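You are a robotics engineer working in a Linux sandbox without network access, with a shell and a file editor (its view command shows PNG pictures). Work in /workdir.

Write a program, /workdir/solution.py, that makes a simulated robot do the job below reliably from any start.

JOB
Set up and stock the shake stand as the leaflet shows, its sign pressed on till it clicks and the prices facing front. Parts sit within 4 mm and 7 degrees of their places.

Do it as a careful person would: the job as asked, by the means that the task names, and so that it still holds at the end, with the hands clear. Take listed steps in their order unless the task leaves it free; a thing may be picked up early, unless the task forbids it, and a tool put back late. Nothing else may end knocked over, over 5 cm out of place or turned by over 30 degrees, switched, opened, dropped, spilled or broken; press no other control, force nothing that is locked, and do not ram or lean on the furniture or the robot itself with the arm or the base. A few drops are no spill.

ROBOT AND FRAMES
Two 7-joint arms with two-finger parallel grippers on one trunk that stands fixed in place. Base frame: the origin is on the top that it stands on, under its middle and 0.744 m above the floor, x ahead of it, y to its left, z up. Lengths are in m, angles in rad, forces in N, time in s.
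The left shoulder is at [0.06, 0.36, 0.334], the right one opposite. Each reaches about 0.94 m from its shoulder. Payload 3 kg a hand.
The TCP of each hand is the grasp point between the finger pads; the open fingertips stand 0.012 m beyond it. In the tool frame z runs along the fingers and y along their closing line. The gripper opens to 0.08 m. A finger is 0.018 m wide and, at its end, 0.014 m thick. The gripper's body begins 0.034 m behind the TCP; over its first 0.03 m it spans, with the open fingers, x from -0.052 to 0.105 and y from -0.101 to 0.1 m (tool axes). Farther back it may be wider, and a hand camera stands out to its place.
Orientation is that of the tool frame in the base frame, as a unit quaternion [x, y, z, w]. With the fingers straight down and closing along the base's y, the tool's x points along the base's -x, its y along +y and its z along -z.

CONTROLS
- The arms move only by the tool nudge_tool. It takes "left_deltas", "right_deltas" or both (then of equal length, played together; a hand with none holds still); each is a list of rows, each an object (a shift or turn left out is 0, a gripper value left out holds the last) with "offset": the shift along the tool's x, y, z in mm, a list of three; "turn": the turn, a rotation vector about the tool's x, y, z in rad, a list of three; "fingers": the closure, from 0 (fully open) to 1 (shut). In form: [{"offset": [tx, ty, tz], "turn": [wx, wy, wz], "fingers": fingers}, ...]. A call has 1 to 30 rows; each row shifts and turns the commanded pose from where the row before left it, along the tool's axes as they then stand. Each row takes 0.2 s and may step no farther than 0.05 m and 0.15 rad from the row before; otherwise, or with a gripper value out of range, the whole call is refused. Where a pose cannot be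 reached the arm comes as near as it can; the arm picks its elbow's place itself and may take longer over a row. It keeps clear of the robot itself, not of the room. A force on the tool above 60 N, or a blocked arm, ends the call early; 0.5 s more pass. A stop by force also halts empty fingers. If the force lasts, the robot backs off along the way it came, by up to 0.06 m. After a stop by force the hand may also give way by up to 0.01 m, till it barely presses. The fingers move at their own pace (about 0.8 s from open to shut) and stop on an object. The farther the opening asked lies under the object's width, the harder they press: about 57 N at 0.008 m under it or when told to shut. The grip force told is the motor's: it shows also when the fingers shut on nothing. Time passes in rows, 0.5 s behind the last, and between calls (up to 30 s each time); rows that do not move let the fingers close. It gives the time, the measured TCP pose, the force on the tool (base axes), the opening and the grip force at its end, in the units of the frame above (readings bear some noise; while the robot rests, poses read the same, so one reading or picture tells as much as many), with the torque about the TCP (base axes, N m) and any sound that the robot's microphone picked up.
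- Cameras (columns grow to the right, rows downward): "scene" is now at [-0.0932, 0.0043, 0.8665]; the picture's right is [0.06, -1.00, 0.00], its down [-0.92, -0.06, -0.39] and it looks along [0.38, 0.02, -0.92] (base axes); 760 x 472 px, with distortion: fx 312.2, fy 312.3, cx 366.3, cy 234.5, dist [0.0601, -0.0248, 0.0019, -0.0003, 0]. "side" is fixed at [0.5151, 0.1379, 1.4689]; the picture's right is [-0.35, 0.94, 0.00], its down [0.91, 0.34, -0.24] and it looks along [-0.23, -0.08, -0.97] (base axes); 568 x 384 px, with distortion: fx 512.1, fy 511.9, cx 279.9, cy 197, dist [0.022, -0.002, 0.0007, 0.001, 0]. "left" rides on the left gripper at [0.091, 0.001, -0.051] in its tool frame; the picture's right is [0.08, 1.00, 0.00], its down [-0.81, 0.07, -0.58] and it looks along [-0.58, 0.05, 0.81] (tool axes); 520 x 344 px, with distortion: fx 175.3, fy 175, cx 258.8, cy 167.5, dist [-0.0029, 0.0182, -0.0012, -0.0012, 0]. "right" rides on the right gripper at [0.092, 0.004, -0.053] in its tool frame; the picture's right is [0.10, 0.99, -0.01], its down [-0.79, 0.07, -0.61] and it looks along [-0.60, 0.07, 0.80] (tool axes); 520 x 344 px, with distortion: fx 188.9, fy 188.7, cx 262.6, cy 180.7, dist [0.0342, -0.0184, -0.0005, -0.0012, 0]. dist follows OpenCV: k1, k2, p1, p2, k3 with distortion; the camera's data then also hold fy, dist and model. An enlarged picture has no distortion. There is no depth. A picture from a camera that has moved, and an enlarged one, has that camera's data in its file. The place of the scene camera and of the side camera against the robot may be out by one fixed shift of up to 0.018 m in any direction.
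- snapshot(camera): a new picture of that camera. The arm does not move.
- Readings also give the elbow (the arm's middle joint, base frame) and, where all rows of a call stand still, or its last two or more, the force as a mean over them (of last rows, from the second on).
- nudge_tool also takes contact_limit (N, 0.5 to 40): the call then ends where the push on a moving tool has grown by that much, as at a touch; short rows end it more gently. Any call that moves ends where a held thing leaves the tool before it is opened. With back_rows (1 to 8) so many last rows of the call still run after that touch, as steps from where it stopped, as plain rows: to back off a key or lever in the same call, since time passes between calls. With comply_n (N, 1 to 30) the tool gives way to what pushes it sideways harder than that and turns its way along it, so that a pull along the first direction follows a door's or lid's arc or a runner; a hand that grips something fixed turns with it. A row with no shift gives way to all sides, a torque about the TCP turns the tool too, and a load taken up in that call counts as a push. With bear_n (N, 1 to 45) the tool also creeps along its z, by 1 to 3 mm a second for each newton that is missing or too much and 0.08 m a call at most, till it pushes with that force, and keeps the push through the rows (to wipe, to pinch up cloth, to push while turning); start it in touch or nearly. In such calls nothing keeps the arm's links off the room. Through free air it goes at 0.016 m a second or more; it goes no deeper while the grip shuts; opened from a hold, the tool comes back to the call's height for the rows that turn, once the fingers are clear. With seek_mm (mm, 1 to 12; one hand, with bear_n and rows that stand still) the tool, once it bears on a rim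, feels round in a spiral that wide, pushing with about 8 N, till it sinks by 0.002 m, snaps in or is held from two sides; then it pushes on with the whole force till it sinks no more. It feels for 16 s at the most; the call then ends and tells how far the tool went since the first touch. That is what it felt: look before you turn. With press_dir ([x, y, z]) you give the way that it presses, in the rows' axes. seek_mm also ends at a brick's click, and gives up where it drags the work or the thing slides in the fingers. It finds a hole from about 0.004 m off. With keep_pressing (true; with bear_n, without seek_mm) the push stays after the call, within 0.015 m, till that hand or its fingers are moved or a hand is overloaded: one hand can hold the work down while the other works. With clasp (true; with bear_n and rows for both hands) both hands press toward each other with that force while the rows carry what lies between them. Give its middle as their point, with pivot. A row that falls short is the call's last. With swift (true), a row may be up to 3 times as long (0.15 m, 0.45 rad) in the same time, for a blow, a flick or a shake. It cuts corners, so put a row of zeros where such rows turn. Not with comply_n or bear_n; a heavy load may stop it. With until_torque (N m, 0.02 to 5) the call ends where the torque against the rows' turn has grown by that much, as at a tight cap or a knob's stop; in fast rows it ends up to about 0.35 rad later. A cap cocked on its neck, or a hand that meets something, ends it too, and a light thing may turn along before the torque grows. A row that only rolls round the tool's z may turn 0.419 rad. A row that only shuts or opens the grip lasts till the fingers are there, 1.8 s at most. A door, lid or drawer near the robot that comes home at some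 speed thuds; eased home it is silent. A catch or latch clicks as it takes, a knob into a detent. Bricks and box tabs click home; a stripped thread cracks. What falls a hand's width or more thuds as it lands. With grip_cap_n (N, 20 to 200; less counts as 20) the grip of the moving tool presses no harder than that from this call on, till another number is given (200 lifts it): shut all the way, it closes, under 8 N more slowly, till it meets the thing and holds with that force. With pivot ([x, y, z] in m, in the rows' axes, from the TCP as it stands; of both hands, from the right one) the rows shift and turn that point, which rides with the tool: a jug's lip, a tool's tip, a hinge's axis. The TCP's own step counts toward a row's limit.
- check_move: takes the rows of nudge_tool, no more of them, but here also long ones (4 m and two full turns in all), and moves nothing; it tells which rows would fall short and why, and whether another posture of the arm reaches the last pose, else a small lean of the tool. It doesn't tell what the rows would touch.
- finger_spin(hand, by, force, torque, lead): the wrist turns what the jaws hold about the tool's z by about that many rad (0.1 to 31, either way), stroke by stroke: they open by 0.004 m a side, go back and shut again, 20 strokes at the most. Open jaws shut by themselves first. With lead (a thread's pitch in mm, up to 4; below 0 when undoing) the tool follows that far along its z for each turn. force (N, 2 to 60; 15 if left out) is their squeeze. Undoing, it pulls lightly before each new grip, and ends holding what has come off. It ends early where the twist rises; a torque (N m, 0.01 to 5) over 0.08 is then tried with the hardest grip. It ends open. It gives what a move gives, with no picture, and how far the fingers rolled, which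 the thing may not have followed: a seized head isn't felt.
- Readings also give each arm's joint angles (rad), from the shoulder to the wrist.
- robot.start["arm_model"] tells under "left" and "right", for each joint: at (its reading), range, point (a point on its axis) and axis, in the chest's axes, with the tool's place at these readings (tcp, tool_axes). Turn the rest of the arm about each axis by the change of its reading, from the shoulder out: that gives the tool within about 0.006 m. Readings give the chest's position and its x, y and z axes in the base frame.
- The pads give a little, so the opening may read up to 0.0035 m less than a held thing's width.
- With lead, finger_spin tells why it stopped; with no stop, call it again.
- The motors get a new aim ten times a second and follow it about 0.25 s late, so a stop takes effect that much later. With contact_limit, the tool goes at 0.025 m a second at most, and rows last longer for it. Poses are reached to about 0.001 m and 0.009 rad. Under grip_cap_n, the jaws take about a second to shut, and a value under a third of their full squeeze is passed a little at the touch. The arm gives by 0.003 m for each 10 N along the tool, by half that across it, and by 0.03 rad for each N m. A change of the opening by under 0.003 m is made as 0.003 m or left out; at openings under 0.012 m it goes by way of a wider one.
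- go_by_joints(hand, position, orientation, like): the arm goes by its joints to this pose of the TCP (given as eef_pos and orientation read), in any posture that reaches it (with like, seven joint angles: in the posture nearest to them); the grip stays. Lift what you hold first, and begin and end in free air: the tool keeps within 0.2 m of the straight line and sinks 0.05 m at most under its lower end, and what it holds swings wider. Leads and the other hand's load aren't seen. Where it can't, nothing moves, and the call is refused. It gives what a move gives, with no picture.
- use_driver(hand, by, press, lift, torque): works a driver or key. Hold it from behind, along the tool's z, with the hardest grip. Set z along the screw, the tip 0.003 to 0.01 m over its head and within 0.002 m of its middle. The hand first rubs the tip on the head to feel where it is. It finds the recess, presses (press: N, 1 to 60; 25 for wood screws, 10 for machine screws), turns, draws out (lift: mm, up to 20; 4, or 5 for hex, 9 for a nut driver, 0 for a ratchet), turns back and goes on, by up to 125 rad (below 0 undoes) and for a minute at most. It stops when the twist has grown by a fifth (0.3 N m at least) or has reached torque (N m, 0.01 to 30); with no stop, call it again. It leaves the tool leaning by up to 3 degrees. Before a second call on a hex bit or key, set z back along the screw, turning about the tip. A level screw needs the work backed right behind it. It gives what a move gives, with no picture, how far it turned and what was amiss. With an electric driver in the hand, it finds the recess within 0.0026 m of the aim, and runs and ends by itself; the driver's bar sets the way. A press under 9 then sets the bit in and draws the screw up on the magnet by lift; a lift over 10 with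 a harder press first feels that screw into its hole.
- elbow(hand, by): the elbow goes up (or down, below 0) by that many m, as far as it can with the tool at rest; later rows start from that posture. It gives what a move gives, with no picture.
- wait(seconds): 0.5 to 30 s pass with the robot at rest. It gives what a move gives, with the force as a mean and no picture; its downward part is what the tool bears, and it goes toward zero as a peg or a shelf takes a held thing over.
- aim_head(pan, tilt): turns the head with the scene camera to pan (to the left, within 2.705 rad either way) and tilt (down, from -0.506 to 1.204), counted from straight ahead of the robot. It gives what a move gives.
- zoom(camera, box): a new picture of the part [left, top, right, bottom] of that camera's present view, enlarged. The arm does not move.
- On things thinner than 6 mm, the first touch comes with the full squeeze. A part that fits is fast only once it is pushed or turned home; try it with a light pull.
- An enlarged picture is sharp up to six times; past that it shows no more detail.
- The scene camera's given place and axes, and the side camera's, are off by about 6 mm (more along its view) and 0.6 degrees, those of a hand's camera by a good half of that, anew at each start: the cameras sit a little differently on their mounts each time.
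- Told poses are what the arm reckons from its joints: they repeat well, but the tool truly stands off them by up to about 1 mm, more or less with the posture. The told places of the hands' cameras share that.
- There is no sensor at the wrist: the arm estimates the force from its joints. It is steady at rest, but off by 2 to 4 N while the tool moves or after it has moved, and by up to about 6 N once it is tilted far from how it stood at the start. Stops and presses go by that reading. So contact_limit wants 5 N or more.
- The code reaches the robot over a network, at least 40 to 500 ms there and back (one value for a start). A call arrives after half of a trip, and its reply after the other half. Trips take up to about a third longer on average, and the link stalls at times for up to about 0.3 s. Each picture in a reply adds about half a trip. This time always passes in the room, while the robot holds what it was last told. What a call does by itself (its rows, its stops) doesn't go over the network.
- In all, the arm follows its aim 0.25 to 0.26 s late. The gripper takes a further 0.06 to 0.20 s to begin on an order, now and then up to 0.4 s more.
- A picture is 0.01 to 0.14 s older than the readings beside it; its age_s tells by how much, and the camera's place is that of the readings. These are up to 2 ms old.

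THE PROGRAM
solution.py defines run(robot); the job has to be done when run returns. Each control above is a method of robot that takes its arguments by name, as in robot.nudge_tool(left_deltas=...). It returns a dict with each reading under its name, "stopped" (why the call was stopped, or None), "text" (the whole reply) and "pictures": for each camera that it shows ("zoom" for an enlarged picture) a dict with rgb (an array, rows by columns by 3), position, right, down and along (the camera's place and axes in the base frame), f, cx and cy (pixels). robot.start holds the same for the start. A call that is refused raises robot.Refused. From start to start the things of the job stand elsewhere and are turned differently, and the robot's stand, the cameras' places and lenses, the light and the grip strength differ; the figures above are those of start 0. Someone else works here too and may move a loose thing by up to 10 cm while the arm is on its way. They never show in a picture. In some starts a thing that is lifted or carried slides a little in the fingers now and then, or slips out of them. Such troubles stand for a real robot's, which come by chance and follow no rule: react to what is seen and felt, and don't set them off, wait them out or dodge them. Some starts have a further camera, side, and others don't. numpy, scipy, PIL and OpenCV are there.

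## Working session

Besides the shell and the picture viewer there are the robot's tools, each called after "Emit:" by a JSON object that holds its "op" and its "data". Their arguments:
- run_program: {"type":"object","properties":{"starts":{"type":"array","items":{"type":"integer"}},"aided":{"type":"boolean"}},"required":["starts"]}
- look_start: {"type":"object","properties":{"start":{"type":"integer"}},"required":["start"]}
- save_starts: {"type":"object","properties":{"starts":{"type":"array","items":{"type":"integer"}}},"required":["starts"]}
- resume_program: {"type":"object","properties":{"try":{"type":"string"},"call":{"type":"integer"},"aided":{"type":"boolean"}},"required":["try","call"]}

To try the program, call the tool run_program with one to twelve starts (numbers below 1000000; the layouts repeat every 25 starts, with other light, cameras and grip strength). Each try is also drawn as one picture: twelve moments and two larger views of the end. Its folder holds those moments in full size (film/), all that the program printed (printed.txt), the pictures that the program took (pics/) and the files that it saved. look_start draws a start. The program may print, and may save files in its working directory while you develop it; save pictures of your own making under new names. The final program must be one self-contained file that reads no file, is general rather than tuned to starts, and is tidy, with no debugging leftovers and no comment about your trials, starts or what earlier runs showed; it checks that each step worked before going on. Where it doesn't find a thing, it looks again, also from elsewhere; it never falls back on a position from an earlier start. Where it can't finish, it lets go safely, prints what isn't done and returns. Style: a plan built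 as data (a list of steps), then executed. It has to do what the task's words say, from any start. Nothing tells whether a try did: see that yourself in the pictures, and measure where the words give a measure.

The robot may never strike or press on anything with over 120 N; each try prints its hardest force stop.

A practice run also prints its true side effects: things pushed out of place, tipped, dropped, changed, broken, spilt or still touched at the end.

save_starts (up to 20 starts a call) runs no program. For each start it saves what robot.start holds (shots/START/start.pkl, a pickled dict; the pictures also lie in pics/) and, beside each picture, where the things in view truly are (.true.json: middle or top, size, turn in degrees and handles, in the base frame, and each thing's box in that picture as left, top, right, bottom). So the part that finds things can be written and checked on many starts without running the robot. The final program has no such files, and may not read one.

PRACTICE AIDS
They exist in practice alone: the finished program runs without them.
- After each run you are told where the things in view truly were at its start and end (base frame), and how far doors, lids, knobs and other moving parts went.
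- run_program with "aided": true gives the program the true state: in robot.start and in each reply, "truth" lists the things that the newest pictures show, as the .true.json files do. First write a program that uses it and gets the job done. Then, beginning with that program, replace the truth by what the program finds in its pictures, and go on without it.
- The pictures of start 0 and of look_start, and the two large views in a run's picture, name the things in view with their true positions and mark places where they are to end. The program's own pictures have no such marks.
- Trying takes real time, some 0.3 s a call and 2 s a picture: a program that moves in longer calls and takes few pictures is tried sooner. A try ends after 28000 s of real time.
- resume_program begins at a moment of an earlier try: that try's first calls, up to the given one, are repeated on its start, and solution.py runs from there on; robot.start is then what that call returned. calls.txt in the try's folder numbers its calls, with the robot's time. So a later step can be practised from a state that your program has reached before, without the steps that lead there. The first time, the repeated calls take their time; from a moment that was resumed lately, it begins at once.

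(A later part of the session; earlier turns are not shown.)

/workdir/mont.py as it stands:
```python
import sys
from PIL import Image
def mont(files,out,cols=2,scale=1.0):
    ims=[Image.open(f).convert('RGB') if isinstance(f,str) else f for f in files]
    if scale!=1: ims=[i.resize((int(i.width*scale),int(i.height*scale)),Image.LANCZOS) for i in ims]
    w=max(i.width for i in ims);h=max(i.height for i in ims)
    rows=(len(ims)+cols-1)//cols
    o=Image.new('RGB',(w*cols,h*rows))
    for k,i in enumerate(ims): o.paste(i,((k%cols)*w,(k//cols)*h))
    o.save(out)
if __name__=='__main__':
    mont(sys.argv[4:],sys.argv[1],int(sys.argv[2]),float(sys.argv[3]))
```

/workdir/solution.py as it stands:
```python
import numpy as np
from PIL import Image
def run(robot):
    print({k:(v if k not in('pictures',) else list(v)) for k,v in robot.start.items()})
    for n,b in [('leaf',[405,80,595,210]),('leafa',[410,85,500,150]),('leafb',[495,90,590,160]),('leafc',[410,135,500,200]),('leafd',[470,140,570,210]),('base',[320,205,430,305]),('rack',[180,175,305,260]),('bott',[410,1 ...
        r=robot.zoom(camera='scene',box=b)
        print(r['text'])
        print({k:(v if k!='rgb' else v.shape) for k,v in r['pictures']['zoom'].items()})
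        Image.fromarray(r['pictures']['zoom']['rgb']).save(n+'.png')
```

View /workdir/v/a.png

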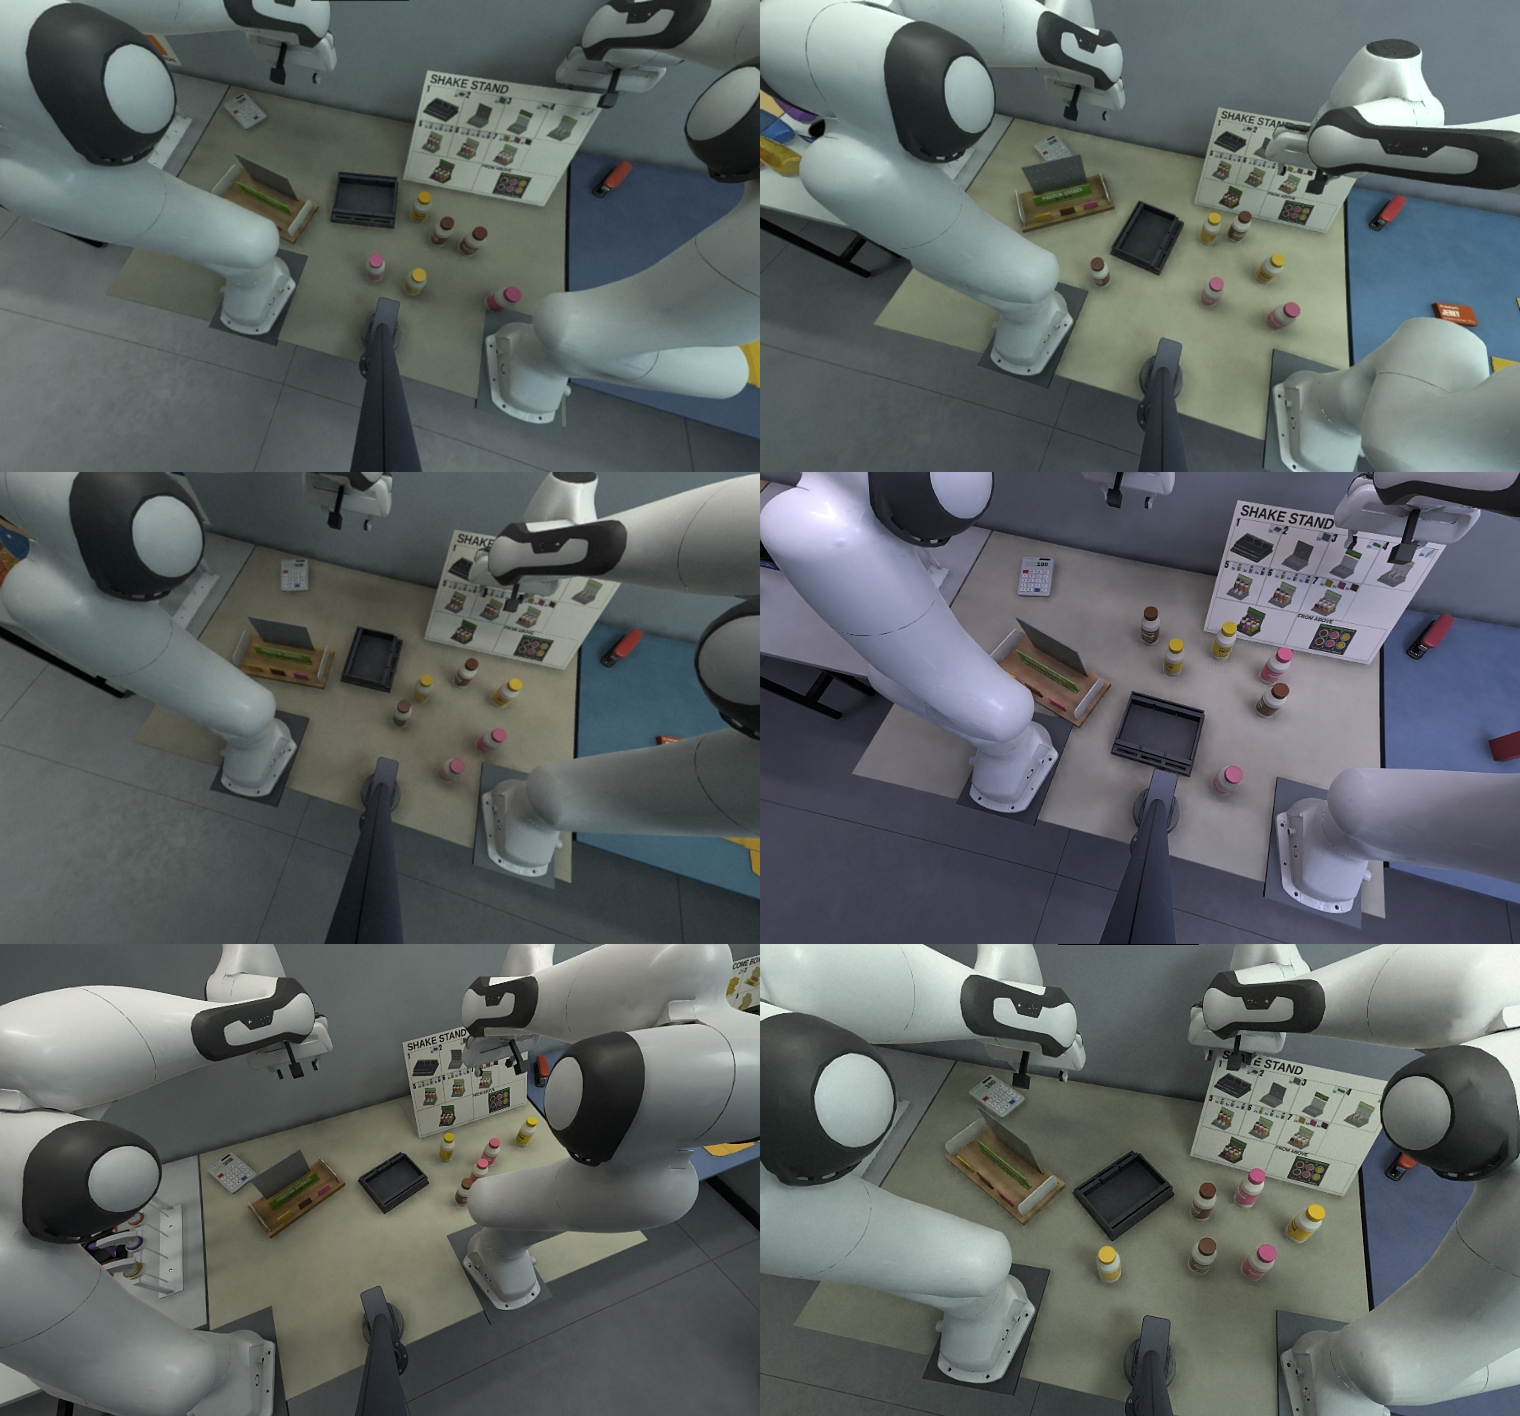

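View /workdir/v/b.png

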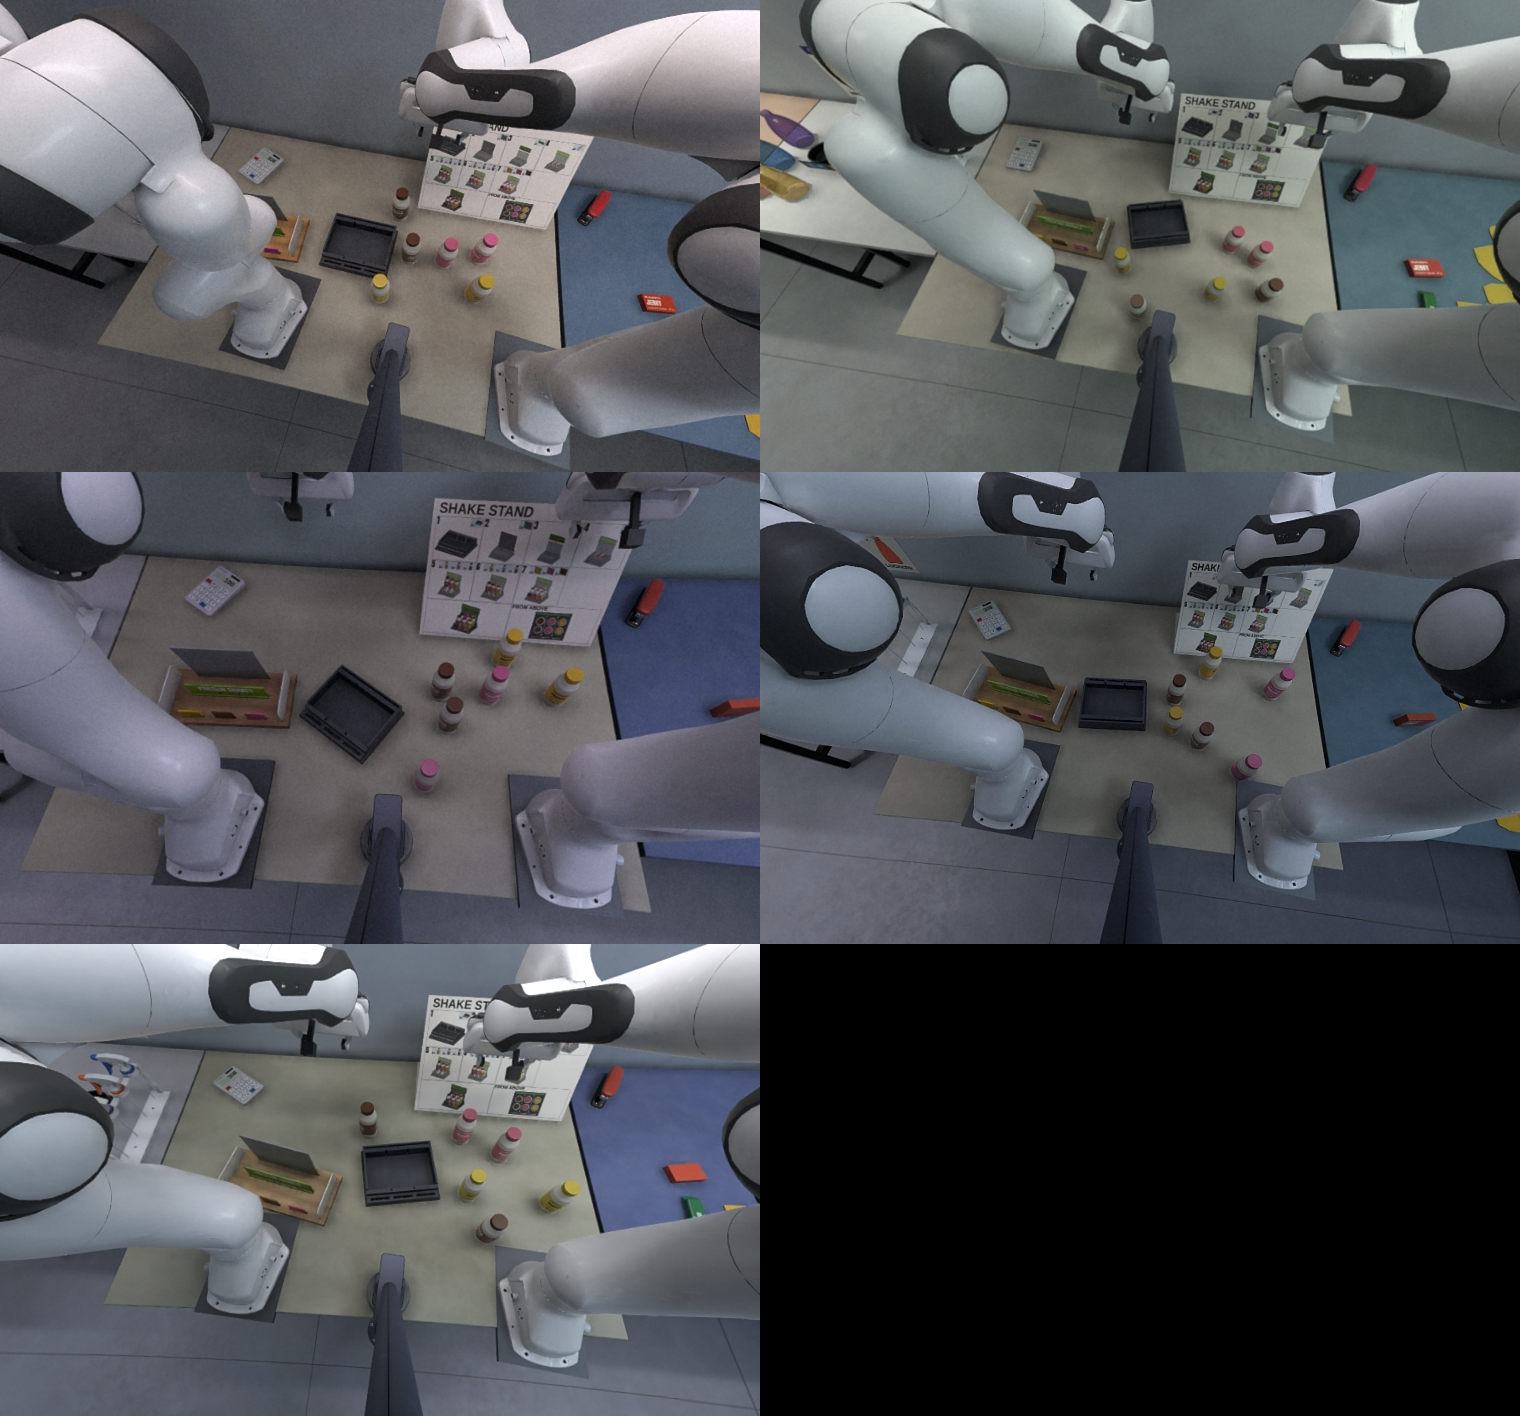

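```bash
cd /workdir; 
python3 - <<'E'
import json,pickle
for s in range(12):
    th={}
    for c in ['scene','side','left','right']:
        try: d=json.load(open(f'shots/{s}/pics/000_{c}.true.json'))
        except: continue
        for t in d['things']:
            if 'size' not in t: print(t); continue
            th[(t['name'],tuple(t['centre']))]=t
    st=pickle.load(open(f'shots/{s}/start.pkl','rb'))
    print('start',s,st['left_eef_pos'],st['left_joint angles'],st['right_eef_pos'],st['right_joint angles'],st['head pan, tilt'],st['chest position'],[(k,v['f'],v['rgb'].shape[:2]) for k,v in st['pictures'].items()],st['pictures']['scene']['position'])
    last=None
    for k in sorted(th):
        t=th[k]
        if t['name']!=last: print('\n ' if last else ' ',t['name'][-6:],t['size'],t['foot_top_z'],end=' ')
        last=t['name']
        print(t['centre'][:2],int(t['yaw']),t['tilt'] or '',end=' ')
    print()
print({k:(v if k!='rgb' else 0) for k,v in st['pictures']['scene'].items()})
E
python3 -c "import cv2,scipy,numpy;print(cv2.__version__,scipy.__version__,numpy.__version__)"; pip list 2>/dev/null
```

```text
start 0 [0.5721, 0.0042, 0.3344] [0.499, 0.229, 0.117, 1.766, -0.03, 1.148, 0.627] [0.5735, -0.3597, 0.3347] [0.021, -0.103, -0.019, 2.183, -0.002, 1.059, 0.002] [0.065, 1.175] [0.0003, -0.0001, 0.334] [('scene', 312.2, (472, 760)), ('right', 188.9, (344, 520)), ('left', 175.3, (344, 520)), ('side', 512.1, (384, 568))] [-0.0932  0.0043  0.8665]
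  r sign [0.174, 0.009, 0.055] [0.001, 0.056] [0.28, 0.396] 95  
  ivider [0.003, 0.113, 0.055] [0.001, 0.056] [0.266, 0.523] 95  [0.286, 0.269] 95  
  ticket [0.043, 0.004, 0.04] [0.001, 0.041] [0.218, 0.462] 95  [0.224, 0.392] 95  [0.229, 0.321] 95  
   panel [0.166, 0.003, 0.142] [0.001, 0.143] [0.323, 0.4] -85 3 
  bottle [0.047, 0.047, 0.117] [-0.004, 0.113] [0.147, -0.44] 87  [0.199, -0.165] 156  [0.277, -0.395] -165  [0.287, -0.166] -8  [0.321, -0.284] -148  [0.376, -0.199] 61  
  d base [0.189, 0.157, 0.045] [-0.004, 0.041] [0.211, 0.008] 61  
  eaflet [0.393, 0.18, 0.248] [-0.004, 0.244] [0.515, -0.3] -94  
{'name': 'stapler arm', 'centre': [0.642, -0.571, 0.037], 'handles': [[0.609, -0.552, 0.051]], 'moves': 'turns', 'axis': [-0.49, -0.87, 0.0], 'pivot': [0.689, -0.597, 0.022], 'now': -0.0, 'shut_open': [0.0, 9.0], 'box': [601, 161, 632, 191]}
{'name': 'stapler arm', 'centre': [0.642, -0.571, 0.037], 'handles': [[0.609, -0.552, 0.051]], 'moves': 'turns', 'axis': [-0.49, -0.87, 0.0], 'pivot': [0.689, -0.597, 0.022], 'now': -0.0, 'shut_open': [0.0, 9.0]}
{'name': 'stapler arm', 'centre': [0.642, -0.571, 0.037], 'handles': [[0.609, -0.552, 0.051]], 'moves': 'turns', 'axis': [-0.49, -0.87, 0.0], 'pivot': [0.689, -0.597, 0.022], 'now': -0.0, 'shut_open': [0.0, 9.0]}
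{'name': 'stapler arm', 'centre': [0.642, -0.571, 0.037], 'handles': [[0.609, -0.552, 0.051]], 'moves': 'turns', 'axis': [-0.49, -0.87, 0.0], 'pivot': [0.689, -0.597, 0.022], 'now': -0.0, 'shut_open': [0.0, 9.0], 'box': [20, -46, 80, 94]}
start 1 [0.5202, 0.3586, 0.3045] [0.007, -0.229, -0.003, 2.4, -0.002, 0.97, 0.003] [0.6945, -0.3594, 0.2405] [0.002, 0.349, 0.0, 1.84, 0.0, 0.953, 0.0] [0.274, 1.164] [0.0, -0.0, 0.3343] [('scene', 305.2, (472, 760)), ('right', 219.0, (344, 520)), ('left', 149.3, (344, 520)), ('side', 507.0, (384, 568))] [-0.0946  0.0184  0.8673]
  r sign [0.184, 0.01, 0.058] [0.005, 0.063] [0.289, 0.444] 77  
  ivider [0.003, 0.12, 0.058] [0.005, 0.063] [0.255, 0.313] 77  [0.314, 0.577] 77  
  ticket [0.046, 0.004, 0.042] [0.005, 0.047] [0.214, 0.384] 77  [0.231, 0.457] 77  [0.247, 0.53] 77  
   panel [0.176, 0.003, 0.15] [0.005, 0.155] [0.334, 0.434] -103 3 
  bottle [0.05, 0.05, 0.124] [-0.001, 0.123] [0.148, -0.056] -143  [0.157, 0.057] 171  [0.162, -0.279] 133  [0.303, -0.187] 69  [0.31, -0.1] 39  [0.372, -0.028] 98  
  d base [0.2, 0.166, 0.048] [-0.001, 0.047] [0.378, 0.145] -81  
  eaflet [0.438, 0.201, 0.277] [-0.001, 0.276] [0.599, -0.169] -89  
start 2 [0.5585, 0.3734, 0.2689] [-0.021, -0.066, -0.007, 2.323, 0.0, 0.887, -0.026] [0.4884, -0.1899, 0.2871] [1.241, -0.305, -0.838, 2.416, -0.278, 0.951, 0.59] [0.291, 1.077] [-0.0, -0.0001, 0.3339] [('scene', 315.7, (472, 760)), ('right', 187.9, (344, 520)), ('left', 199.2, (344, 520)), ('side', 289.8, (384, 568))] [-0.0872  0.0219  0.8736]
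  r sign [0.183, 0.01, 0.058] [-0.004, 0.054] [0.428, 0.451] 125  
  ivider [0.003, 0.119, 0.058] [-0.004, 0.054] [0.346, 0.558] 125  [0.502, 0.338] 125  
  ticket [0.046, 0.004, 0.042] [-0.004, 0.038] [0.336, 0.477] 125  [0.379, 0.416] 125  [0.422, 0.355] 125  
   panel [0.175, 0.003, 0.149] [-0.004, 0.145] [0.465, 0.477] -55 3 
  bottle [0.05, 0.05, 0.123] [-0.01, 0.113] [0.202, 0.236] -97  [0.231, -0.258] -136  [0.24, -0.074] -119  [0.354, -0.214] -113  [0.432, -0.031] 145  [0.464, -0.112] -81  
   block [0.299, 0.143, 0.018] [-0.01, 0.008] [0.424, 0.448] -55  
  d base [0.199, 0.165, 0.048] [-0.01, 0.038] [0.374, 0.146] -8  
  eaflet [0.418, 0.192, 0.264] [-0.01, 0.254] [0.649, -0.168] -89  
start 3 [0.5752, 0.2348, 0.3369] [0.15, -0.054, 0.087, 2.121, 0.005, 1.075, 0.234] [0.5305, -0.1853, 0.2437] [0.262, -0.019, 0.093, 2.337, 0.003, 0.824, 0.354] [0.253, 1.168] [0.0001, -0.0001, 0.334] [('scene', 298.3, (472, 760)), ('right', 164.1, (344, 520)), ('left', 156.2, (344, 520)), ('side', 413.2, (384, 568))] [-0.0944  0.0169  0.8671]
  ulator [0.099, 0.138, 0.019] [-0.009, 0.01] [0.677, 0.495] -72  
  r sign [0.182, 0.01, 0.057] [-0.003, 0.055] [0.329, 0.402] 93  
  ivider [0.003, 0.119, 0.057] [-0.003, 0.055] [0.317, 0.535] 93  [0.332, 0.268] 93  
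  ticket [0.045, 0.004, 0.041] [-0.003, 0.039] [0.266, 0.472] 93  [0.27, 0.398] 93  [0.274, 0.324] 93  
   panel [0.174, 0.003, 0.148] [-0.003, 0.145] [0.375, 0.404] -87 3 
  bottle [0.049, 0.049, 0.123] [-0.009, 0.114] [0.099, -0.167] 17  [0.205, -0.259] 100  [0.221, -0.007] -12  [0.314, -0.051] 154  [0.361, -0.289] 79  [0.398, -0.167] 34  
  d base [0.198, 0.164, 0.047] [-0.009, 0.039] [0.4, 0.125] 0  
  eaflet [0.454, 0.208, 0.287] [-0.009, 0.278] [0.628, -0.252] -91  
start 4 [0.6229, 0.2385, 0.2833] [0.133, 0.133, 0.082, 2.03, -0.012, 0.979, 0.222] [0.5474, -0.2762, 0.3386] [0.066, -0.162, 0.099, 2.238, 0.019, 1.066, 0.157] [0.271, 1.168] [-0.0, 0.0, 0.334] [('scene', 348.4, (472, 760)), ('right', 194.6, (344, 520)), ('left', 133.4, (344, 520)), ('side', 522.4, (384, 568))] [-0.0947  0.0181  0.8671]
  ulator [0.097, 0.14, 0.019] [-0.007, 0.011] [0.575, 0.53] -76  
  r sign [0.187, 0.01, 0.059] [-0.001, 0.058] [0.264, 0.366] 74  
  ivider [0.003, 0.122, 0.059] [-0.001, 0.058] [0.221, 0.236] 74  [0.298, 0.499] 74  
  ticket [0.047, 0.004, 0.043] [-0.001, 0.041] [0.184, 0.31] 74  [0.206, 0.383] 74  [0.227, 0.456] 74  
   panel [0.179, 0.003, 0.152] [-0.001, 0.151] [0.309, 0.353] -106 3 
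  bottle [0.051, 0.051, 0.126] [-0.007, 0.119] [0.104, -0.137] 63  [0.326, -0.208] 3  [0.381, 0.052] -124  [0.425, -0.206] 102  [0.459, 0.138] 89  [0.465, -0.065] -67  
  d base [0.203, 0.169, 0.049] [-0.007, 0.041] [0.184, 0.041] -91  
  eaflet [0.454, 0.208, 0.287] [-0.007, 0.279] [0.631, -0.23] -89  
start 5 [0.6065, -0.0078, 0.3445] [0.597, 0.335, -0.005, 1.585, 0.002, 1.222, 0.592] [0.4468, -0.5013, 0.3193] [-0.363, -0.398, 0.01, 2.52, 0.005, 1.019, -0.358] [-0.372, 1.038] [0.0001, 0.0, 0.3339] [('scene', 300.6, (472, 760)), ('right', 155.3, (344, 520)), ('left', 149.9, (344, 520)), ('side', 290.3, (384, 568))] [-0.0861 -0.0288  0.8765]
  r sign [0.17, 0.009, 0.054] [0.004, 0.057] [0.463, 0.129] 110  
  ivider [0.003, 0.111, 0.054] [0.004, 0.057] [0.416, 0.244] 110  [0.502, 0.01] 110  
  ticket [0.042, 0.004, 0.039] [0.004, 0.042] [0.387, 0.174] 110  [0.411, 0.109] 110  [0.435, 0.044] 110  
   panel [0.163, 0.003, 0.139] [0.004, 0.142] [0.503, 0.143] -70 3 
  bottle [0.046, 0.046, 0.115] [-0.002, 0.113] [0.172, -0.616] -103  [0.248, -0.358] 93  [0.293, -0.434] -85  [0.347, -0.507] 24  [0.378, -0.662] 5  [0.421, -0.383] 109  
   block [0.277, 0.133, 0.017] [-0.002, 0.015] [0.459, 0.127] -70  
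  d base [0.185, 0.153, 0.044] [-0.002, 0.042] [0.392, -0.178] 106  
  eaflet [0.45, 0.206, 0.284] [-0.002, 0.282] [0.63, -0.555] -90  
start 6 [0.5144, 0.3288, 0.26] [-0.017, -0.18, 0.086, 2.473, 0.021, 0.845, 0.052] [0.6465, -0.0754, 0.2486] [0.379, 0.391, 0.082, 1.754, -0.037, 0.997, 0.475] [0.175, 1.07] [-0.0001, -0.0001, 0.334] [('scene', 384.2, (472, 760)), ('right', 165.8, (344, 520)), ('left', 172.4, (344, 520)), ('side', 475.4, (384, 568))] [-0.0846  0.0133  0.8741]
  r sign [0.189, 0.01, 0.06] [-0.002, 0.057] [0.402, 0.451] 60  
  ivider [0.003, 0.123, 0.06] [-0.002, 0.057] [0.328, 0.333] 60  [0.467, 0.573] 60  
  ticket [0.047, 0.004, 0.043] [-0.002, 0.041] [0.31, 0.415] 60  [0.349, 0.482] 60  [0.387, 0.548] 60  
   panel [0.181, 0.003, 0.154] [-0.002, 0.152] [0.443, 0.427] -120 3 
  bottle [0.051, 0.051, 0.127] [-0.008, 0.119] [0.178, 0.121] -164  [0.233, -0.083] 93  [0.24, -0.205] 83  [0.352, -0.308] -177  [0.367, -0.073] -141  [0.425, -0.181] 32  
   block [0.308, 0.148, 0.018] [-0.008, 0.01] [0.398, 0.453] -120  
  d base [0.205, 0.17, 0.049] [-0.008, 0.041] [0.385, 0.128] 139  
  eaflet [0.404, 0.185, 0.255] [-0.008, 0.247] [0.598, -0.243] -99  
{'name': 'yellow trigger', 'centre': [0.203, 0.924, 0.142], 'moves': 'turns', 'axis': [-1.0, -0.07, 0.0], 'pivot': [0.204, 0.919, 0.168], 'now': -0.0, 'shut_open': [0.0, 20.0]}
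{'name': 'yellow trigger', 'centre': [0.203, 0.924, 0.142], 'moves': 'turns', 'axis': [-1.0, -0.07, 0.0], 'pivot': [0.204, 0.919, 0.168], 'now': -0.0, 'shut_open': [0.0, 20.0]}
{'name': 'yellow trigger', 'centre': [0.203, 0.924, 0.142], 'moves': 'turns', 'axis': [-1.0, -0.07, 0.0], 'pivot': [0.204, 0.919, 0.168], 'now': -0.0, 'shut_open': [0.0, 20.0], 'box': [365, 146, 379, 164]}
{'name': 'yellow trigger', 'centre': [0.203, 0.924, 0.142], 'moves': 'turns', 'axis': [-1.0, -0.07, 0.0], 'pivot': [0.204, 0.919, 0.168], 'now': -0.0, 'shut_open': [0.0, 20.0]}
start 7 [0.119, 0.7761, 0.3528] [-1.405, -0.405, -0.024, 2.436, -0.01, 1.108, -1.421] [0.485, 0.0257, 0.3303] [0.667, 0.08, 0.073, 1.974, -0.01, 1.087, 0.742] [0.283, 1.115] [0.0, 0.0, 0.3341] [('scene', 294.2, (472, 760)), ('right', 168.7, (344, 520)), ('left', 185.3, (344, 520)), ('side', 305.0, (384, 568))] [-0.0903  0.0202  0.8708]
  r sign [0.195, 0.011, 0.061] [0.003, 0.064] [0.246, 0.52] 98  
  ivider [0.003, 0.127, 0.061] [0.003, 0.064] [0.22, 0.66] 98  [0.261, 0.377] 98  
  ticket [0.049, 0.004, 0.044] [0.003, 0.047] [0.172, 0.589] 98  [0.183, 0.511] 98  [0.194, 0.432] 98  
   panel [0.186, 0.003, 0.159] [0.003, 0.161] [0.294, 0.526] -82 3 
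  bottle [0.053, 0.053, 0.131] [-0.003, 0.128] [0.162, 0.077] -128  [0.24, -0.186] -66  [0.305, 0.023] -52  [0.32, -0.081] 157  [0.364, -0.182] -142  [0.446, 0.091] 79  
  d base [0.212, 0.176, 0.051] [-0.003, 0.047] [0.289, 0.181] -88  
  y head [0.095, 0.034, 0.178] [0.006, 0.185] [0.205, 0.896] -86  
start 8 [0.5613, 0.2074, 0.2622] [0.178, 0.014, 0.119, 2.244, -0.002, 0.883, 0.298] [0.534, -0.2232, 0.3154] [0.175, -0.143, 0.103, 2.279, 0.017, 1.005, 0.267] [0.246, 1.119] [0.0, 0.0, 0.334] [('scene', 293.9, (472, 760)), ('right', 161.1, (344, 520)), ('left', 166.6, (344, 520)), ('side', 423.9, (384, 568))] [-0.09    0.0176  0.8705]
  r sign [0.177, 0.01, 0.056] [0.001, 0.057] [0.277, 0.371] 91  
  ivider [0.003, 0.115, 0.056] [0.001, 0.057] [0.271, 0.501] 91  [0.274, 0.241] 91  
  ticket [0.044, 0.004, 0.04] [0.001, 0.041] [0.219, 0.443] 91  [0.22, 0.37] 91  [0.221, 0.298] -89  
   panel [0.169, 0.003, 0.144] [0.001, 0.145] [0.322, 0.372] -89 3 
  bottle [0.048, 0.048, 0.119] [-0.005, 0.114] [0.081, 0.077] -60  [0.181, -0.121] 11  [0.198, 0.155] 77  [0.216, -0.263] -36  [0.319, -0.232] -75  [0.348, -0.151] -172  
   block [0.288, 0.138, 0.017] [-0.005, 0.012] [0.273, 0.371] -89  
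  d base [0.192, 0.159, 0.046] [-0.005, 0.041] [0.372, 0.088] 111  
  eaflet [0.44, 0.202, 0.278] [-0.005, 0.273] [0.629, -0.128] -84  
{'name': 'stapler arm', 'centre': [0.632, -0.625, 0.029], 'handles': [[0.598, -0.605, 0.043]], 'moves': 'turns', 'axis': [-0.5, -0.86, 0.0], 'pivot': [0.678, -0.652, 0.013], 'now': -0.0, 'shut_open': [0.0, 9.0], 'box': [635, 106, 665, 147]}
{'name': 'stapler arm', 'centre': [0.632, -0.625, 0.029], 'handles': [[0.598, -0.605, 0.043]], 'moves': 'turns', 'axis': [-0.5, -0.86, 0.0], 'pivot': [0.678, -0.652, 0.013], 'now': -0.0, 'shut_open': [0.0, 9.0]}
{'name': 'stapler arm', 'centre': [0.632, -0.625, 0.029], 'handles': [[0.598, -0.605, 0.043]], 'moves': 'turns', 'axis': [-0.5, -0.86, 0.0], 'pivot': [0.678, -0.652, 0.013], 'now': -0.0, 'shut_open': [0.0, 9.0]}
{'name': 'stapler arm', 'centre': [0.632, -0.625, 0.029], 'handles': [[0.598, -0.605, 0.043]], 'moves': 'turns', 'axis': [-0.5, -0.86, 0.0], 'pivot': [0.678, -0.652, 0.013], 'now': -0.0, 'shut_open': [0.0, 9.0], 'box': [129, 133, 155, 185]}
start 9 [0.6398, 0.2036, 0.2516] [0.173, 0.241, 0.094, 1.97, -0.028, 0.932, 0.281] [0.5558, -0.3696, 0.2905] [-0.021, -0.105, 0.002, 2.306, 0.0, 0.941, -0.019] [0.066, 1.155] [0.0001, -0.0, 0.334] [('scene', 388.1, (472, 760)), ('right', 153.9, (344, 520)), ('left', 211.6, (344, 520)), ('side', 488.4, (384, 568))] [-0.0914  0.0046  0.8679]
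  r sign [0.178, 0.01, 0.056] [-0.003, 0.053] [0.311, 0.389] 91  
  ivider [0.003, 0.116, 0.056] [-0.003, 0.053] [0.304, 0.52] 91  [0.308, 0.258] 91  
  ticket [0.045, 0.004, 0.041] [-0.003, 0.037] [0.252, 0.461] 91  [0.253, 0.388] 91  [0.254, 0.315] 91  
   panel [0.171, 0.003, 0.145] [-0.003, 0.142] [0.356, 0.39] -89 3 
  bottle [0.048, 0.048, 0.12] [-0.009, 0.111] [0.13, -0.077] 160  [0.269, -0.128] -152  [0.35, -0.226] 82  [0.352, -0.11] -148  [0.353, -0.378] -115  [0.448, -0.262] 92  
  d base [0.194, 0.161, 0.047] [-0.009, 0.037] [0.281, 0.098] -125  
  eaflet [0.427, 0.196, 0.269] [-0.009, 0.26] [0.609, -0.273] -92  
start 10 [0.5164, 0.257, 0.3089] [0.148, -0.211, 0.072, 2.372, 0.017, 0.979, 0.209] [0.586, -0.1933, 0.251] [0.216, 0.106, 0.093, 2.157, -0.012, 0.878, 0.316] [0.195, 1.148] [-0.0002, 0.0001, 0.3341] [('scene', 298.4, (472, 760)), ('right', 137.4, (344, 520)), ('left', 183.3, (344, 520)), ('side', 421.5, (384, 568))] [-0.092   0.0136  0.8683]
  r sign [0.189, 0.01, 0.06] [0.001, 0.061] [0.291, 0.418] 85  
  ivider [0.003, 0.123, 0.06] [0.001, 0.061] [0.273, 0.281] 85  [0.299, 0.556] 85  
  ticket [0.047, 0.004, 0.043] [0.001, 0.044] [0.223, 0.347] 85  [0.23, 0.424] 85  [0.237, 0.501] 85  
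   panel [0.181, 0.003, 0.154] [0.001, 0.155] [0.338, 0.414] -95 3 
  bottle [0.051, 0.051, 0.127] [-0.005, 0.122] [0.175, -0.264] 146  [0.242, -0.142] 35  [0.273, -0.056] 138  [0.376, -0.053] 16  [0.452, -0.352] -126  [0.491, -0.147] 155  
   block [0.308, 0.148, 0.018] [-0.005, 0.014] [0.286, 0.419] -95  
  d base [0.205, 0.17, 0.049] [-0.005, 0.044] [0.321, 0.131] 97  
  eaflet [0.394, 0.181, 0.249] [-0.005, 0.244] [0.656, -0.22] -86  
start 11 [0.4712, 0.2152, 0.329] [0.126, -0.339, 0.201, 2.433, 0.075, 1.042, 0.279] [0.5227, -0.1934, 0.2693] [0.234, -0.089, 0.11, 2.346, 0.012, 0.885, 0.335] [0.148, 1.114] [-0.0001, 0.0001, 0.3341] [('scene', 326.0, (472, 760)), ('right', 162.0, (344, 520)), ('left', 181.3, (344, 520)), ('side', 515.6, (384, 568))] [-0.0882  0.0108  0.8708]
  r sign [0.192, 0.01, 0.061] [0.004, 0.065] [0.244, 0.335] 82  
  ivider [0.003, 0.125, 0.061] [0.004, 0.065] [0.218, 0.196] 82  [0.259, 0.475] 82  
  ticket [0.048, 0.004, 0.044] [0.004, 0.048] [0.171, 0.267] 82  [0.182, 0.344] 82  [0.193, 0.422] 82  
   panel [0.184, 0.003, 0.157] [0.004, 0.161] [0.292, 0.328] -98 3 
  bottle [0.052, 0.052, 0.13] [-0.002, 0.128] [0.18, -0.232] 2  [0.291, -0.403] -108  [0.291, -0.184] 105  [0.428, -0.274] 96  [0.457, 0.121] 30  [0.474, -0.16] 84  
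   block [0.314, 0.151, 0.019] [-0.002, 0.017] [0.239, 0.336] -98  
  d base [0.209, 0.174, 0.05] [-0.002, 0.048] [0.321, 0.01] -76  
  eaflet [0.452, 0.207, 0.285] [-0.002, 0.283] [0.67, -0.233] -88  
{'position': array([-0.0882,  0.0108,  0.8708]), 'right': array([ 0.1486, -0.9889,  0.    ]), 'down': array([-0.8875, -0.1334, -0.4411]), 'along': array([ 0.4362,  0.0656, -0.8975]), 'f': 326.0, 'cx': 377.1, 'cy': 223.1, 'fy': 324.9, 'dist': array([ 0.0568, -0.0019, -0.001 , -0.0002,  0.    ]), 'model': 'radial', 'age_s': 0.025, 'rgb': 0}
4.12.0 1.16.1 2.3.5
```

```bash
cd /workdir; mkdir -p dev; cat > dev/lib0.py <<'E'
import numpy as np, cv2, pickle, time
from PIL import Image
from scipy.spatial.transform import Rotation as Rot
def rotz(a): return Rot.from_rotvec([0,0,a]).as_matrix()
def roty(a): return Rot.from_rotvec([0,a,0]).as_matrix()
def rotx(a): return Rot.from_rotvec([a,0,0]).as_matrix()
DOWN=np.diag([-1.,1,-1])
class B:
    def __init__(s,robot):
        s.r=robot; s.last=robot.start; s.n=0
    def call(s,name,**k):
        r=getattr(s.r,name)(**k)
        if 'left_eef_pos' in r: s.last=r
        return r
    def pose(s,h):
        return np.array(s.last[h+'_eef_pos']),Rot.from_quat(s.last[h+'_orientation']).as_matrix()
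    def rows(s,h,p,R,step=0.04,ang=0.13,fingers=None,start=None):
        p0,R0=start or s.pose(h)
        rv=Rot.from_matrix(R0.T@R).as_rotvec()
        n=max(1,int(np.ceil(max(np.linalg.norm(p-p0)/step,np.linalg.norm(rv)/ang))))
        out=[]
        for i in range(n):
            Ri=R0@Rot.from_rotvec(rv*i/n).as_matrix()
            row={'offset':(Ri.T@(p-p0)/n*1000).tolist(),'turn':(rv/n).tolist()}
            if fingers is not None: row['fingers']=fingers
            out.append(row)
        return out
    def go(s,h,p,R,step=0.04,fingers=None,**k):
        rows=s.rows(h,np.array(p,float),R,step=step,fingers=fingers)
        for i in range(0,len(rows),30):
            r=s.call('nudge_tool',**{h+'_deltas':rows[i:i+30]},**k)
            if r['stopped']: print('STOP',r['stopped']);break
        p1,R1=s.pose(h)
        print('go',h,np.round(p,3),'err',np.round((p1-p)*1000,1),np.round(Rot.from_matrix(R.T@R1).as_rotvec(),3),s.last[h+'_joint angles'],'t',s.last['t'])
        return r
    def save(s,name,pic):
        Image.fromarray(pic['rgb']).save(name+'.png')
        d=dict(pic); d['state']={k:v for k,v in s.last.items() if k not in('pictures','arm_model')}
        pickle.dump(d,open(name+'.pkl','wb'))
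    def zoom(s,name,cam,box):
        r=s.call('zoom',camera=cam,box=[float(b) for b in box]); s.save(name,r['pictures']['zoom']); return r
    def snap(s,name,cam):
        r=s.call('snapshot',camera=cam); s.save(name,r['pictures'][cam]); return r
E
cat > dev/e1.py <<'E'
def run(robot):
    b=B(robot)
    r=b.go('left',[0.35,0.12,0.36],DOWN)
    print(r['text'],list(r['pictures']),list(r))
    r=b.go('right',[0.40,-0.25,0.42],rotx(np.radians(90))@rotz(0)@DOWN)
    b.snap('a_right','right'); b.snap('a_scene','scene')
    b.zoom('a_side','side',[200,100,440,300])
    for k in range(1,4):
        b.go('left',[0.35,0.12,0.36],rotz(-k*np.pi/4)@DOWN)
        b.snap('b%d_right'%k,'right')
    r=b.call('check_move',left_deltas=b.rows('left',np.array([0.22,0.39,0.04]),DOWN,step=1,ang=4))
    print(r)
    r=b.call('check_move',left_deltas=b.rows('left',np.array([0.18,0.36,0.04]),DOWN,step=0.1,ang=4))
    print(r)
    r=b.call('check_move',left_deltas=b.rows('left',np.array([0.38,0.36,0.24]),DOWN,step=0.1,ang=4))
    print(r)
    r=b.call('check_move',left_deltas=b.rows('left',np.array([0.05,0.0,0.14]),DOWN,step=0.1,ang=4))
    print(r)
E
cat dev/lib0.py dev/e1.py > solution.py
```

```text
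(no output)
```

Emit:
{"op": "run_program", "data": {"starts": [0], "aided": true}}

```text
start 0: the program ran to its end; ended at 16 s after 15 calls; force stops 0; side effects: none; picture: runs/003_start0/film.png
truly, at the start (base frame, m): stand base middle [0.211, 0.008, 0.018], turned 61.0 degrees; punched back panel middle [0.323, 0.4, 0.072], turned -85.0 degrees; lane divider middle [0.266, 0.523, 0.029], turned 95.0 degrees; lane divider middle [0.286, 0.269, 0.029], turned 95.0 degrees; price ticket middle [0.224, 0.392, 0.021], turned 95.0 degrees; shake bottle middle [0.287, -0.166, 0.054], turned -8.0 degrees; shake bottle middle [0.321, -0.284, 0.054], turned -148.0 degrees; price ticket middle [0.229, 0.321, 0.021], turned 95.0 degrees; shake bottle middle [0.147, -0.44, 0.054], turned 87.0 degrees; shake bottle middle [0.277, -0.395, 0.054], turned -165.0 degrees; price ticket middle [0.218, 0.462, 0.021], turned 95.0 degrees; shake bottle middle [0.199, -0.165, 0.054], turned 156.0 degrees; shake bottle middle [0.376, -0.199, 0.054], turned 61.0 degrees; header sign middle [0.28, 0.396, 0.029], turned 95.0 degrees; stand leaflet middle [0.515, -0.3, 0.12], turned -94.0 degrees
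truly, at the end (base frame, m): stand base middle [0.211, 0.008, 0.018], turned 61.0 degrees; punched back panel middle [0.323, 0.4, 0.072], turned -85.0 degrees; lane divider middle [0.266, 0.523, 0.029], turned 95.0 degrees; lane divider middle [0.286, 0.269, 0.029], turned 95.0 degrees; price ticket middle [0.224, 0.392, 0.021], turned 95.0 degrees; shake bottle middle [0.287, -0.166, 0.054], turned -8.0 degrees; shake bottle middle [0.321, -0.284, 0.054], turned -148.0 degrees; price ticket middle [0.229, 0.321, 0.021], turned 95.0 degrees; shake bottle middle [0.147, -0.44, 0.054], turned 87.0 degrees; shake bottle middle [0.277, -0.395, 0.054], turned -165.0 degrees; price ticket middle [0.218, 0.462, 0.021], turned 95.0 degrees; shake bottle middle [0.199, -0.165, 0.054], turned 156.0 degrees; shake bottle middle [0.376, -0.199, 0.054], turned 61.0 degrees; header sign middle [0.28, 0.396, 0.029], turned 95.0 degrees; stand leaflet middle [0.515, -0.3, 0.12], turned -94.0 degrees
turned by [-0.524, 0.0, 0.0] rad about the base axes)", 'left hand would fall short': "row 4 (row 4: the arm would meet the robot's body; short by 0.036 m and 0.209 rad; no clear posture reaches the last pose from here; it does with the tool turned by [-0.524, 0.0, 0.0] rad about the base axes)", 'truth': [{'name': 'stand base', 'centre': [0.211, 0.008, 0.018], 'size': [0.189, 0.157, 0.045], 'yaw': 61.0, 'tilt': 0, 'foot_top_z': [-0.004, 0.041]}, {'name': 'punched back panel', 'centre': [0.323, 0.4, 0.072], 'size': [0.166, 0.003, 0.142], 'yaw': -85.0, 'tilt': 3, 'foot_top_z': [0.001, 0.143]}, {'name': 'lane divider', 'centre': [0.266, 0.523, 0.029], 'size': [0.003, 0.113, 0.055], 'yaw': 95.0, 'tilt': 0, 'foot_top_z': [0.001, 0.056]}, {'name': 'lane divider', 'centre': [0.286, 0.269, 0.029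], 'size': [0.003, 0.113, 0.055], 'yaw': 95.0, 'tilt': 0, 'foot_top_z': [0.001, 0.056]}, {'name': 'price ticket', 'centre': [0.224, 0.392, 0.021], 'size': [0.043, 0.004, 0.04], 'yaw': 95.0, 'tilt': 0, 'foot_top_z': [0.001, 0.041]}, {'name': 'shake bottle', 'centre': [0.287, -0.166, 0.054], 'size': [0.047, 0.047, 0.117], 'yaw': -8.0, 'tilt': 0, 'foot_top_z': [-0.004, 0.113]}, {'name': 'shake bottle', 'centre': [0.321, -0.284, 0.054], 'size': [0.047, 0.047, 0.117], 'yaw': -148.0, 'tilt': 0, 'foot_top_z': [-0.004, 0.113]}, {'name': 'price ticket', 'centre': [0.229, 0.321, 0.021], 'size': [0.043, 0.004, 0.04], 'yaw': 95.0, 'tilt': 0, 'foot_top_z': [0.001, 0.041]}, {'name': 'shake bottle', 'centre': [0.147, -0.44, 0.054], 'size': [0.047, 0.047, 0.117], 'yaw': 87.0, 'tilt': 0, 'foot_top_z': [-0.004, 0.113]}, {'name': 'shake bottle', 'centre': [0.277, -0.395, 0.054], 'size': [0.047, 0.047, 0.117], 'yaw': -165.0, 'tilt': 0, 'foot_top_z': [-0.004, 0.113]}, {'name': 'price ticket', 'centre': [0.218, 0.462, 0.021], 'size': [0.043, 0.004, 0.04], 'yaw': 95.0, 'tilt': 0, 'foot_top_z': [0.001, 0.041]}, {'name': 'shake bottle', 'centre': [0.199, -0.165, 0.054], 'size': [0.047, 0.047, 0.117], 'yaw': 156.0, 'tilt': 0, 'foot_top_z': [-0.004, 0.113]}, {'name': 'shake bottle', 'centre': [0.376, -0.199, 0.054], 'size': [0.047, 0.047, 0.117], 'yaw': 61.0, 'tilt': 0, 'foot_top_z': [-0.004, 0.113]}, {'name': 'header sign', 'centre': [0.28, 0.396, 0.029], 'size': [0.174, 0.009, 0.055], 'yaw': 95.0, 'tilt': 0, 'foot_top_z': [0.001, 0.056]}, {'name': 'stand leaflet', 'centre': [0.515, -0.3, 0.12], 'size': [0.393, 0.18, 0.248], 'yaw': -94.0, 'tilt': 0, 'foot_top_z': [-0.004, 0.244]}], 'pictures': {}}
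```

```bash
cd /workdir/runs/003_start0; sed "s/'truth': \[.*//" printed.txt | cut -c1-900; cat calls.txt | cut -c1-200; python3 ../../mont.py ../../v/a.png 3 1 a_right.png b1_right.png b2_right.png b3_right.png a_side.png a_scene.png
```

```text
go left [0.35 0.12 0.36] err [ 0.  -1.8  0. ] [0. 0. 0.] [0.531, -0.557, 0.147, 2.536, 0.084, 1.161, 0.621] t 2.8
t: 2.8
left_eef_pos: [0.35, 0.1182, 0.36]
left_orientation: [0.0, 1.0, 0.0, 0.0]
left_contact_force: [0.9, 0.5, 1.9]
left_moment: [0.01, -0.05, 0.0]
left_opening: 0.08
left_grip_force: 0.1
left_joint angles: [0.531, -0.557, 0.147, 2.536, 0.084, 1.161, 0.621]
left_elbow: [-0.0299, 0.399, 0.645]
right_eef_pos: [0.5735, -0.3598, 0.3347]
right_orientation: [0.0, 1.0, 0.0, 0.001]
right_contact_force: [0.3, 0.2, 0.0]
right_moment: [0.0, 0.14, -0.02]
right_opening: 0.08
right_grip_force: 0.0
right_joint angles: [0.021, -0.103, -0.021, 2.183, -0.002, 1.059, 0.002]
right_elbow: [0.1099, -0.3609, 0.6571]
left joints allow a turn about the tool's z of: [5.236, -2.094]
chest position: [0.0003, -0.0001, 0.334]
chest axes: [[1.0, 0.0, 0.0], [0.0, 1.0, 0.0], [0.0, 0.0, 1.0]]
head pan, tilt: [0.065, 1.175] [] ['stopped', 'text', 't', 'left_eef_pos', 'left_orientation', 'left_contact_force', 'left_moment', 'left_opening', 'left_grip_force', 'left_joint angles', 'left_elbow', 'right_eef_pos', 'right_orientation', 'right_contact_force', 'right_moment', 'right_opening', 'right_grip_force', 'right_joint angles', 'right_elbow', "left joints allow a turn about the tool's z of", 'chest position', 'chest axes', 'head pan, tilt', 'truth', 'pictures']
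go right [ 0.4  -0.25  0.42] err [ 0.5 -0.2  0.9] [-0.    -0.001  0.001] [0.131, -0.492, -0.422, 2.704, 1.267, 1.642, -0.661] t 6.0
go left [0.35 0.12 0.36] err [-0.3  1.5 -0.2] [ 0.002 -0.001  0.   ] [0.677, -0.559, 0.01, 2.543, 0.007, 1.157, -0.103] t 10.2
go left [0.35 0.12 0.36] err [ 0.6 -0.2 -0.4] [0.003 0.    0.003] [0.846, -0.557, -0.14, 2.538, -0.079, 1.161, -0.815] t 12.5
go left [0.35 0.12 0.36] err [-0.5  0.1  1.1] [ 0.002  0.001 -0.005] [0.993, -0.576, -0.265, 2.534, -0.157, 1.175, -1.522] t 14.8
{'stopped': None, 'text': 'left hand would fall short: row 1 (row 1: joint 2, 4 at its end (1 is at the shoulder); short by 0.212 m and 1.134 rad; no clear posture reaches the last pose from here; it does with the tool turned by [-0.367, 0.367, 0.0] rad about the base axes)', 'left hand would fall short': 'row 1 (row 1: joint 2, 4 at its end (1 is at the shoulder); short by 0.212 m and 1.134 rad; no clear posture reaches the last pose from here; it does with the tool turned by [-0.367, 0.367, 0.0] rad about the base axes)', 
{'stopped': None, 'text': "left hand would fall short: row 3, 4, 5 (row 3: the arm would meet the robot's body; short by 0.061 m and 0.314 rad; no clear posture reaches the last pose from here)", 'left hand would fall short': "row 3, 4, 5 (row 3: the arm would meet the robot's body; short by 0.061 m and 0.314 rad; no clear posture reaches the last pose from here)", 
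{'stopped': None, 'text': 'every row is in reach', 'every row is in reach': '', 
{'stopped': None, 'text': "left hand would fall short: row 4 (row 4: the arm would meet the robot's body; short by 0.036 m and 0.209 rad; no clear posture reaches the last pose from here; it does with the tool turned by [-0.524, 0.0, 0.0] rad about the base axes)", 'left hand would fall short': "row 4 (row 4: the arm would meet the robot's body; short by 0.036 m and 0.209 rad; no clear posture reaches the last pose from here; it does with the tool turned by [-0.524, 0.0, 0.0] rad about the base axes)", 
1 2.8 s nudge_tool
2 6.0 s nudge_tool
3 6.1 s snapshot
4 6.5 s snapshot
5 7.1 s zoom
6 10.2 s nudge_tool
7 10.3 s snapshot
8 12.5 s nudge_tool
9 12.6 s snapshot
10 14.8 s nudge_tool
11 15.0 s snapshot
12 15.3 s check_move
13 15.4 s check_move
14 15.5 s check_move
15 15.6 s check_move
```

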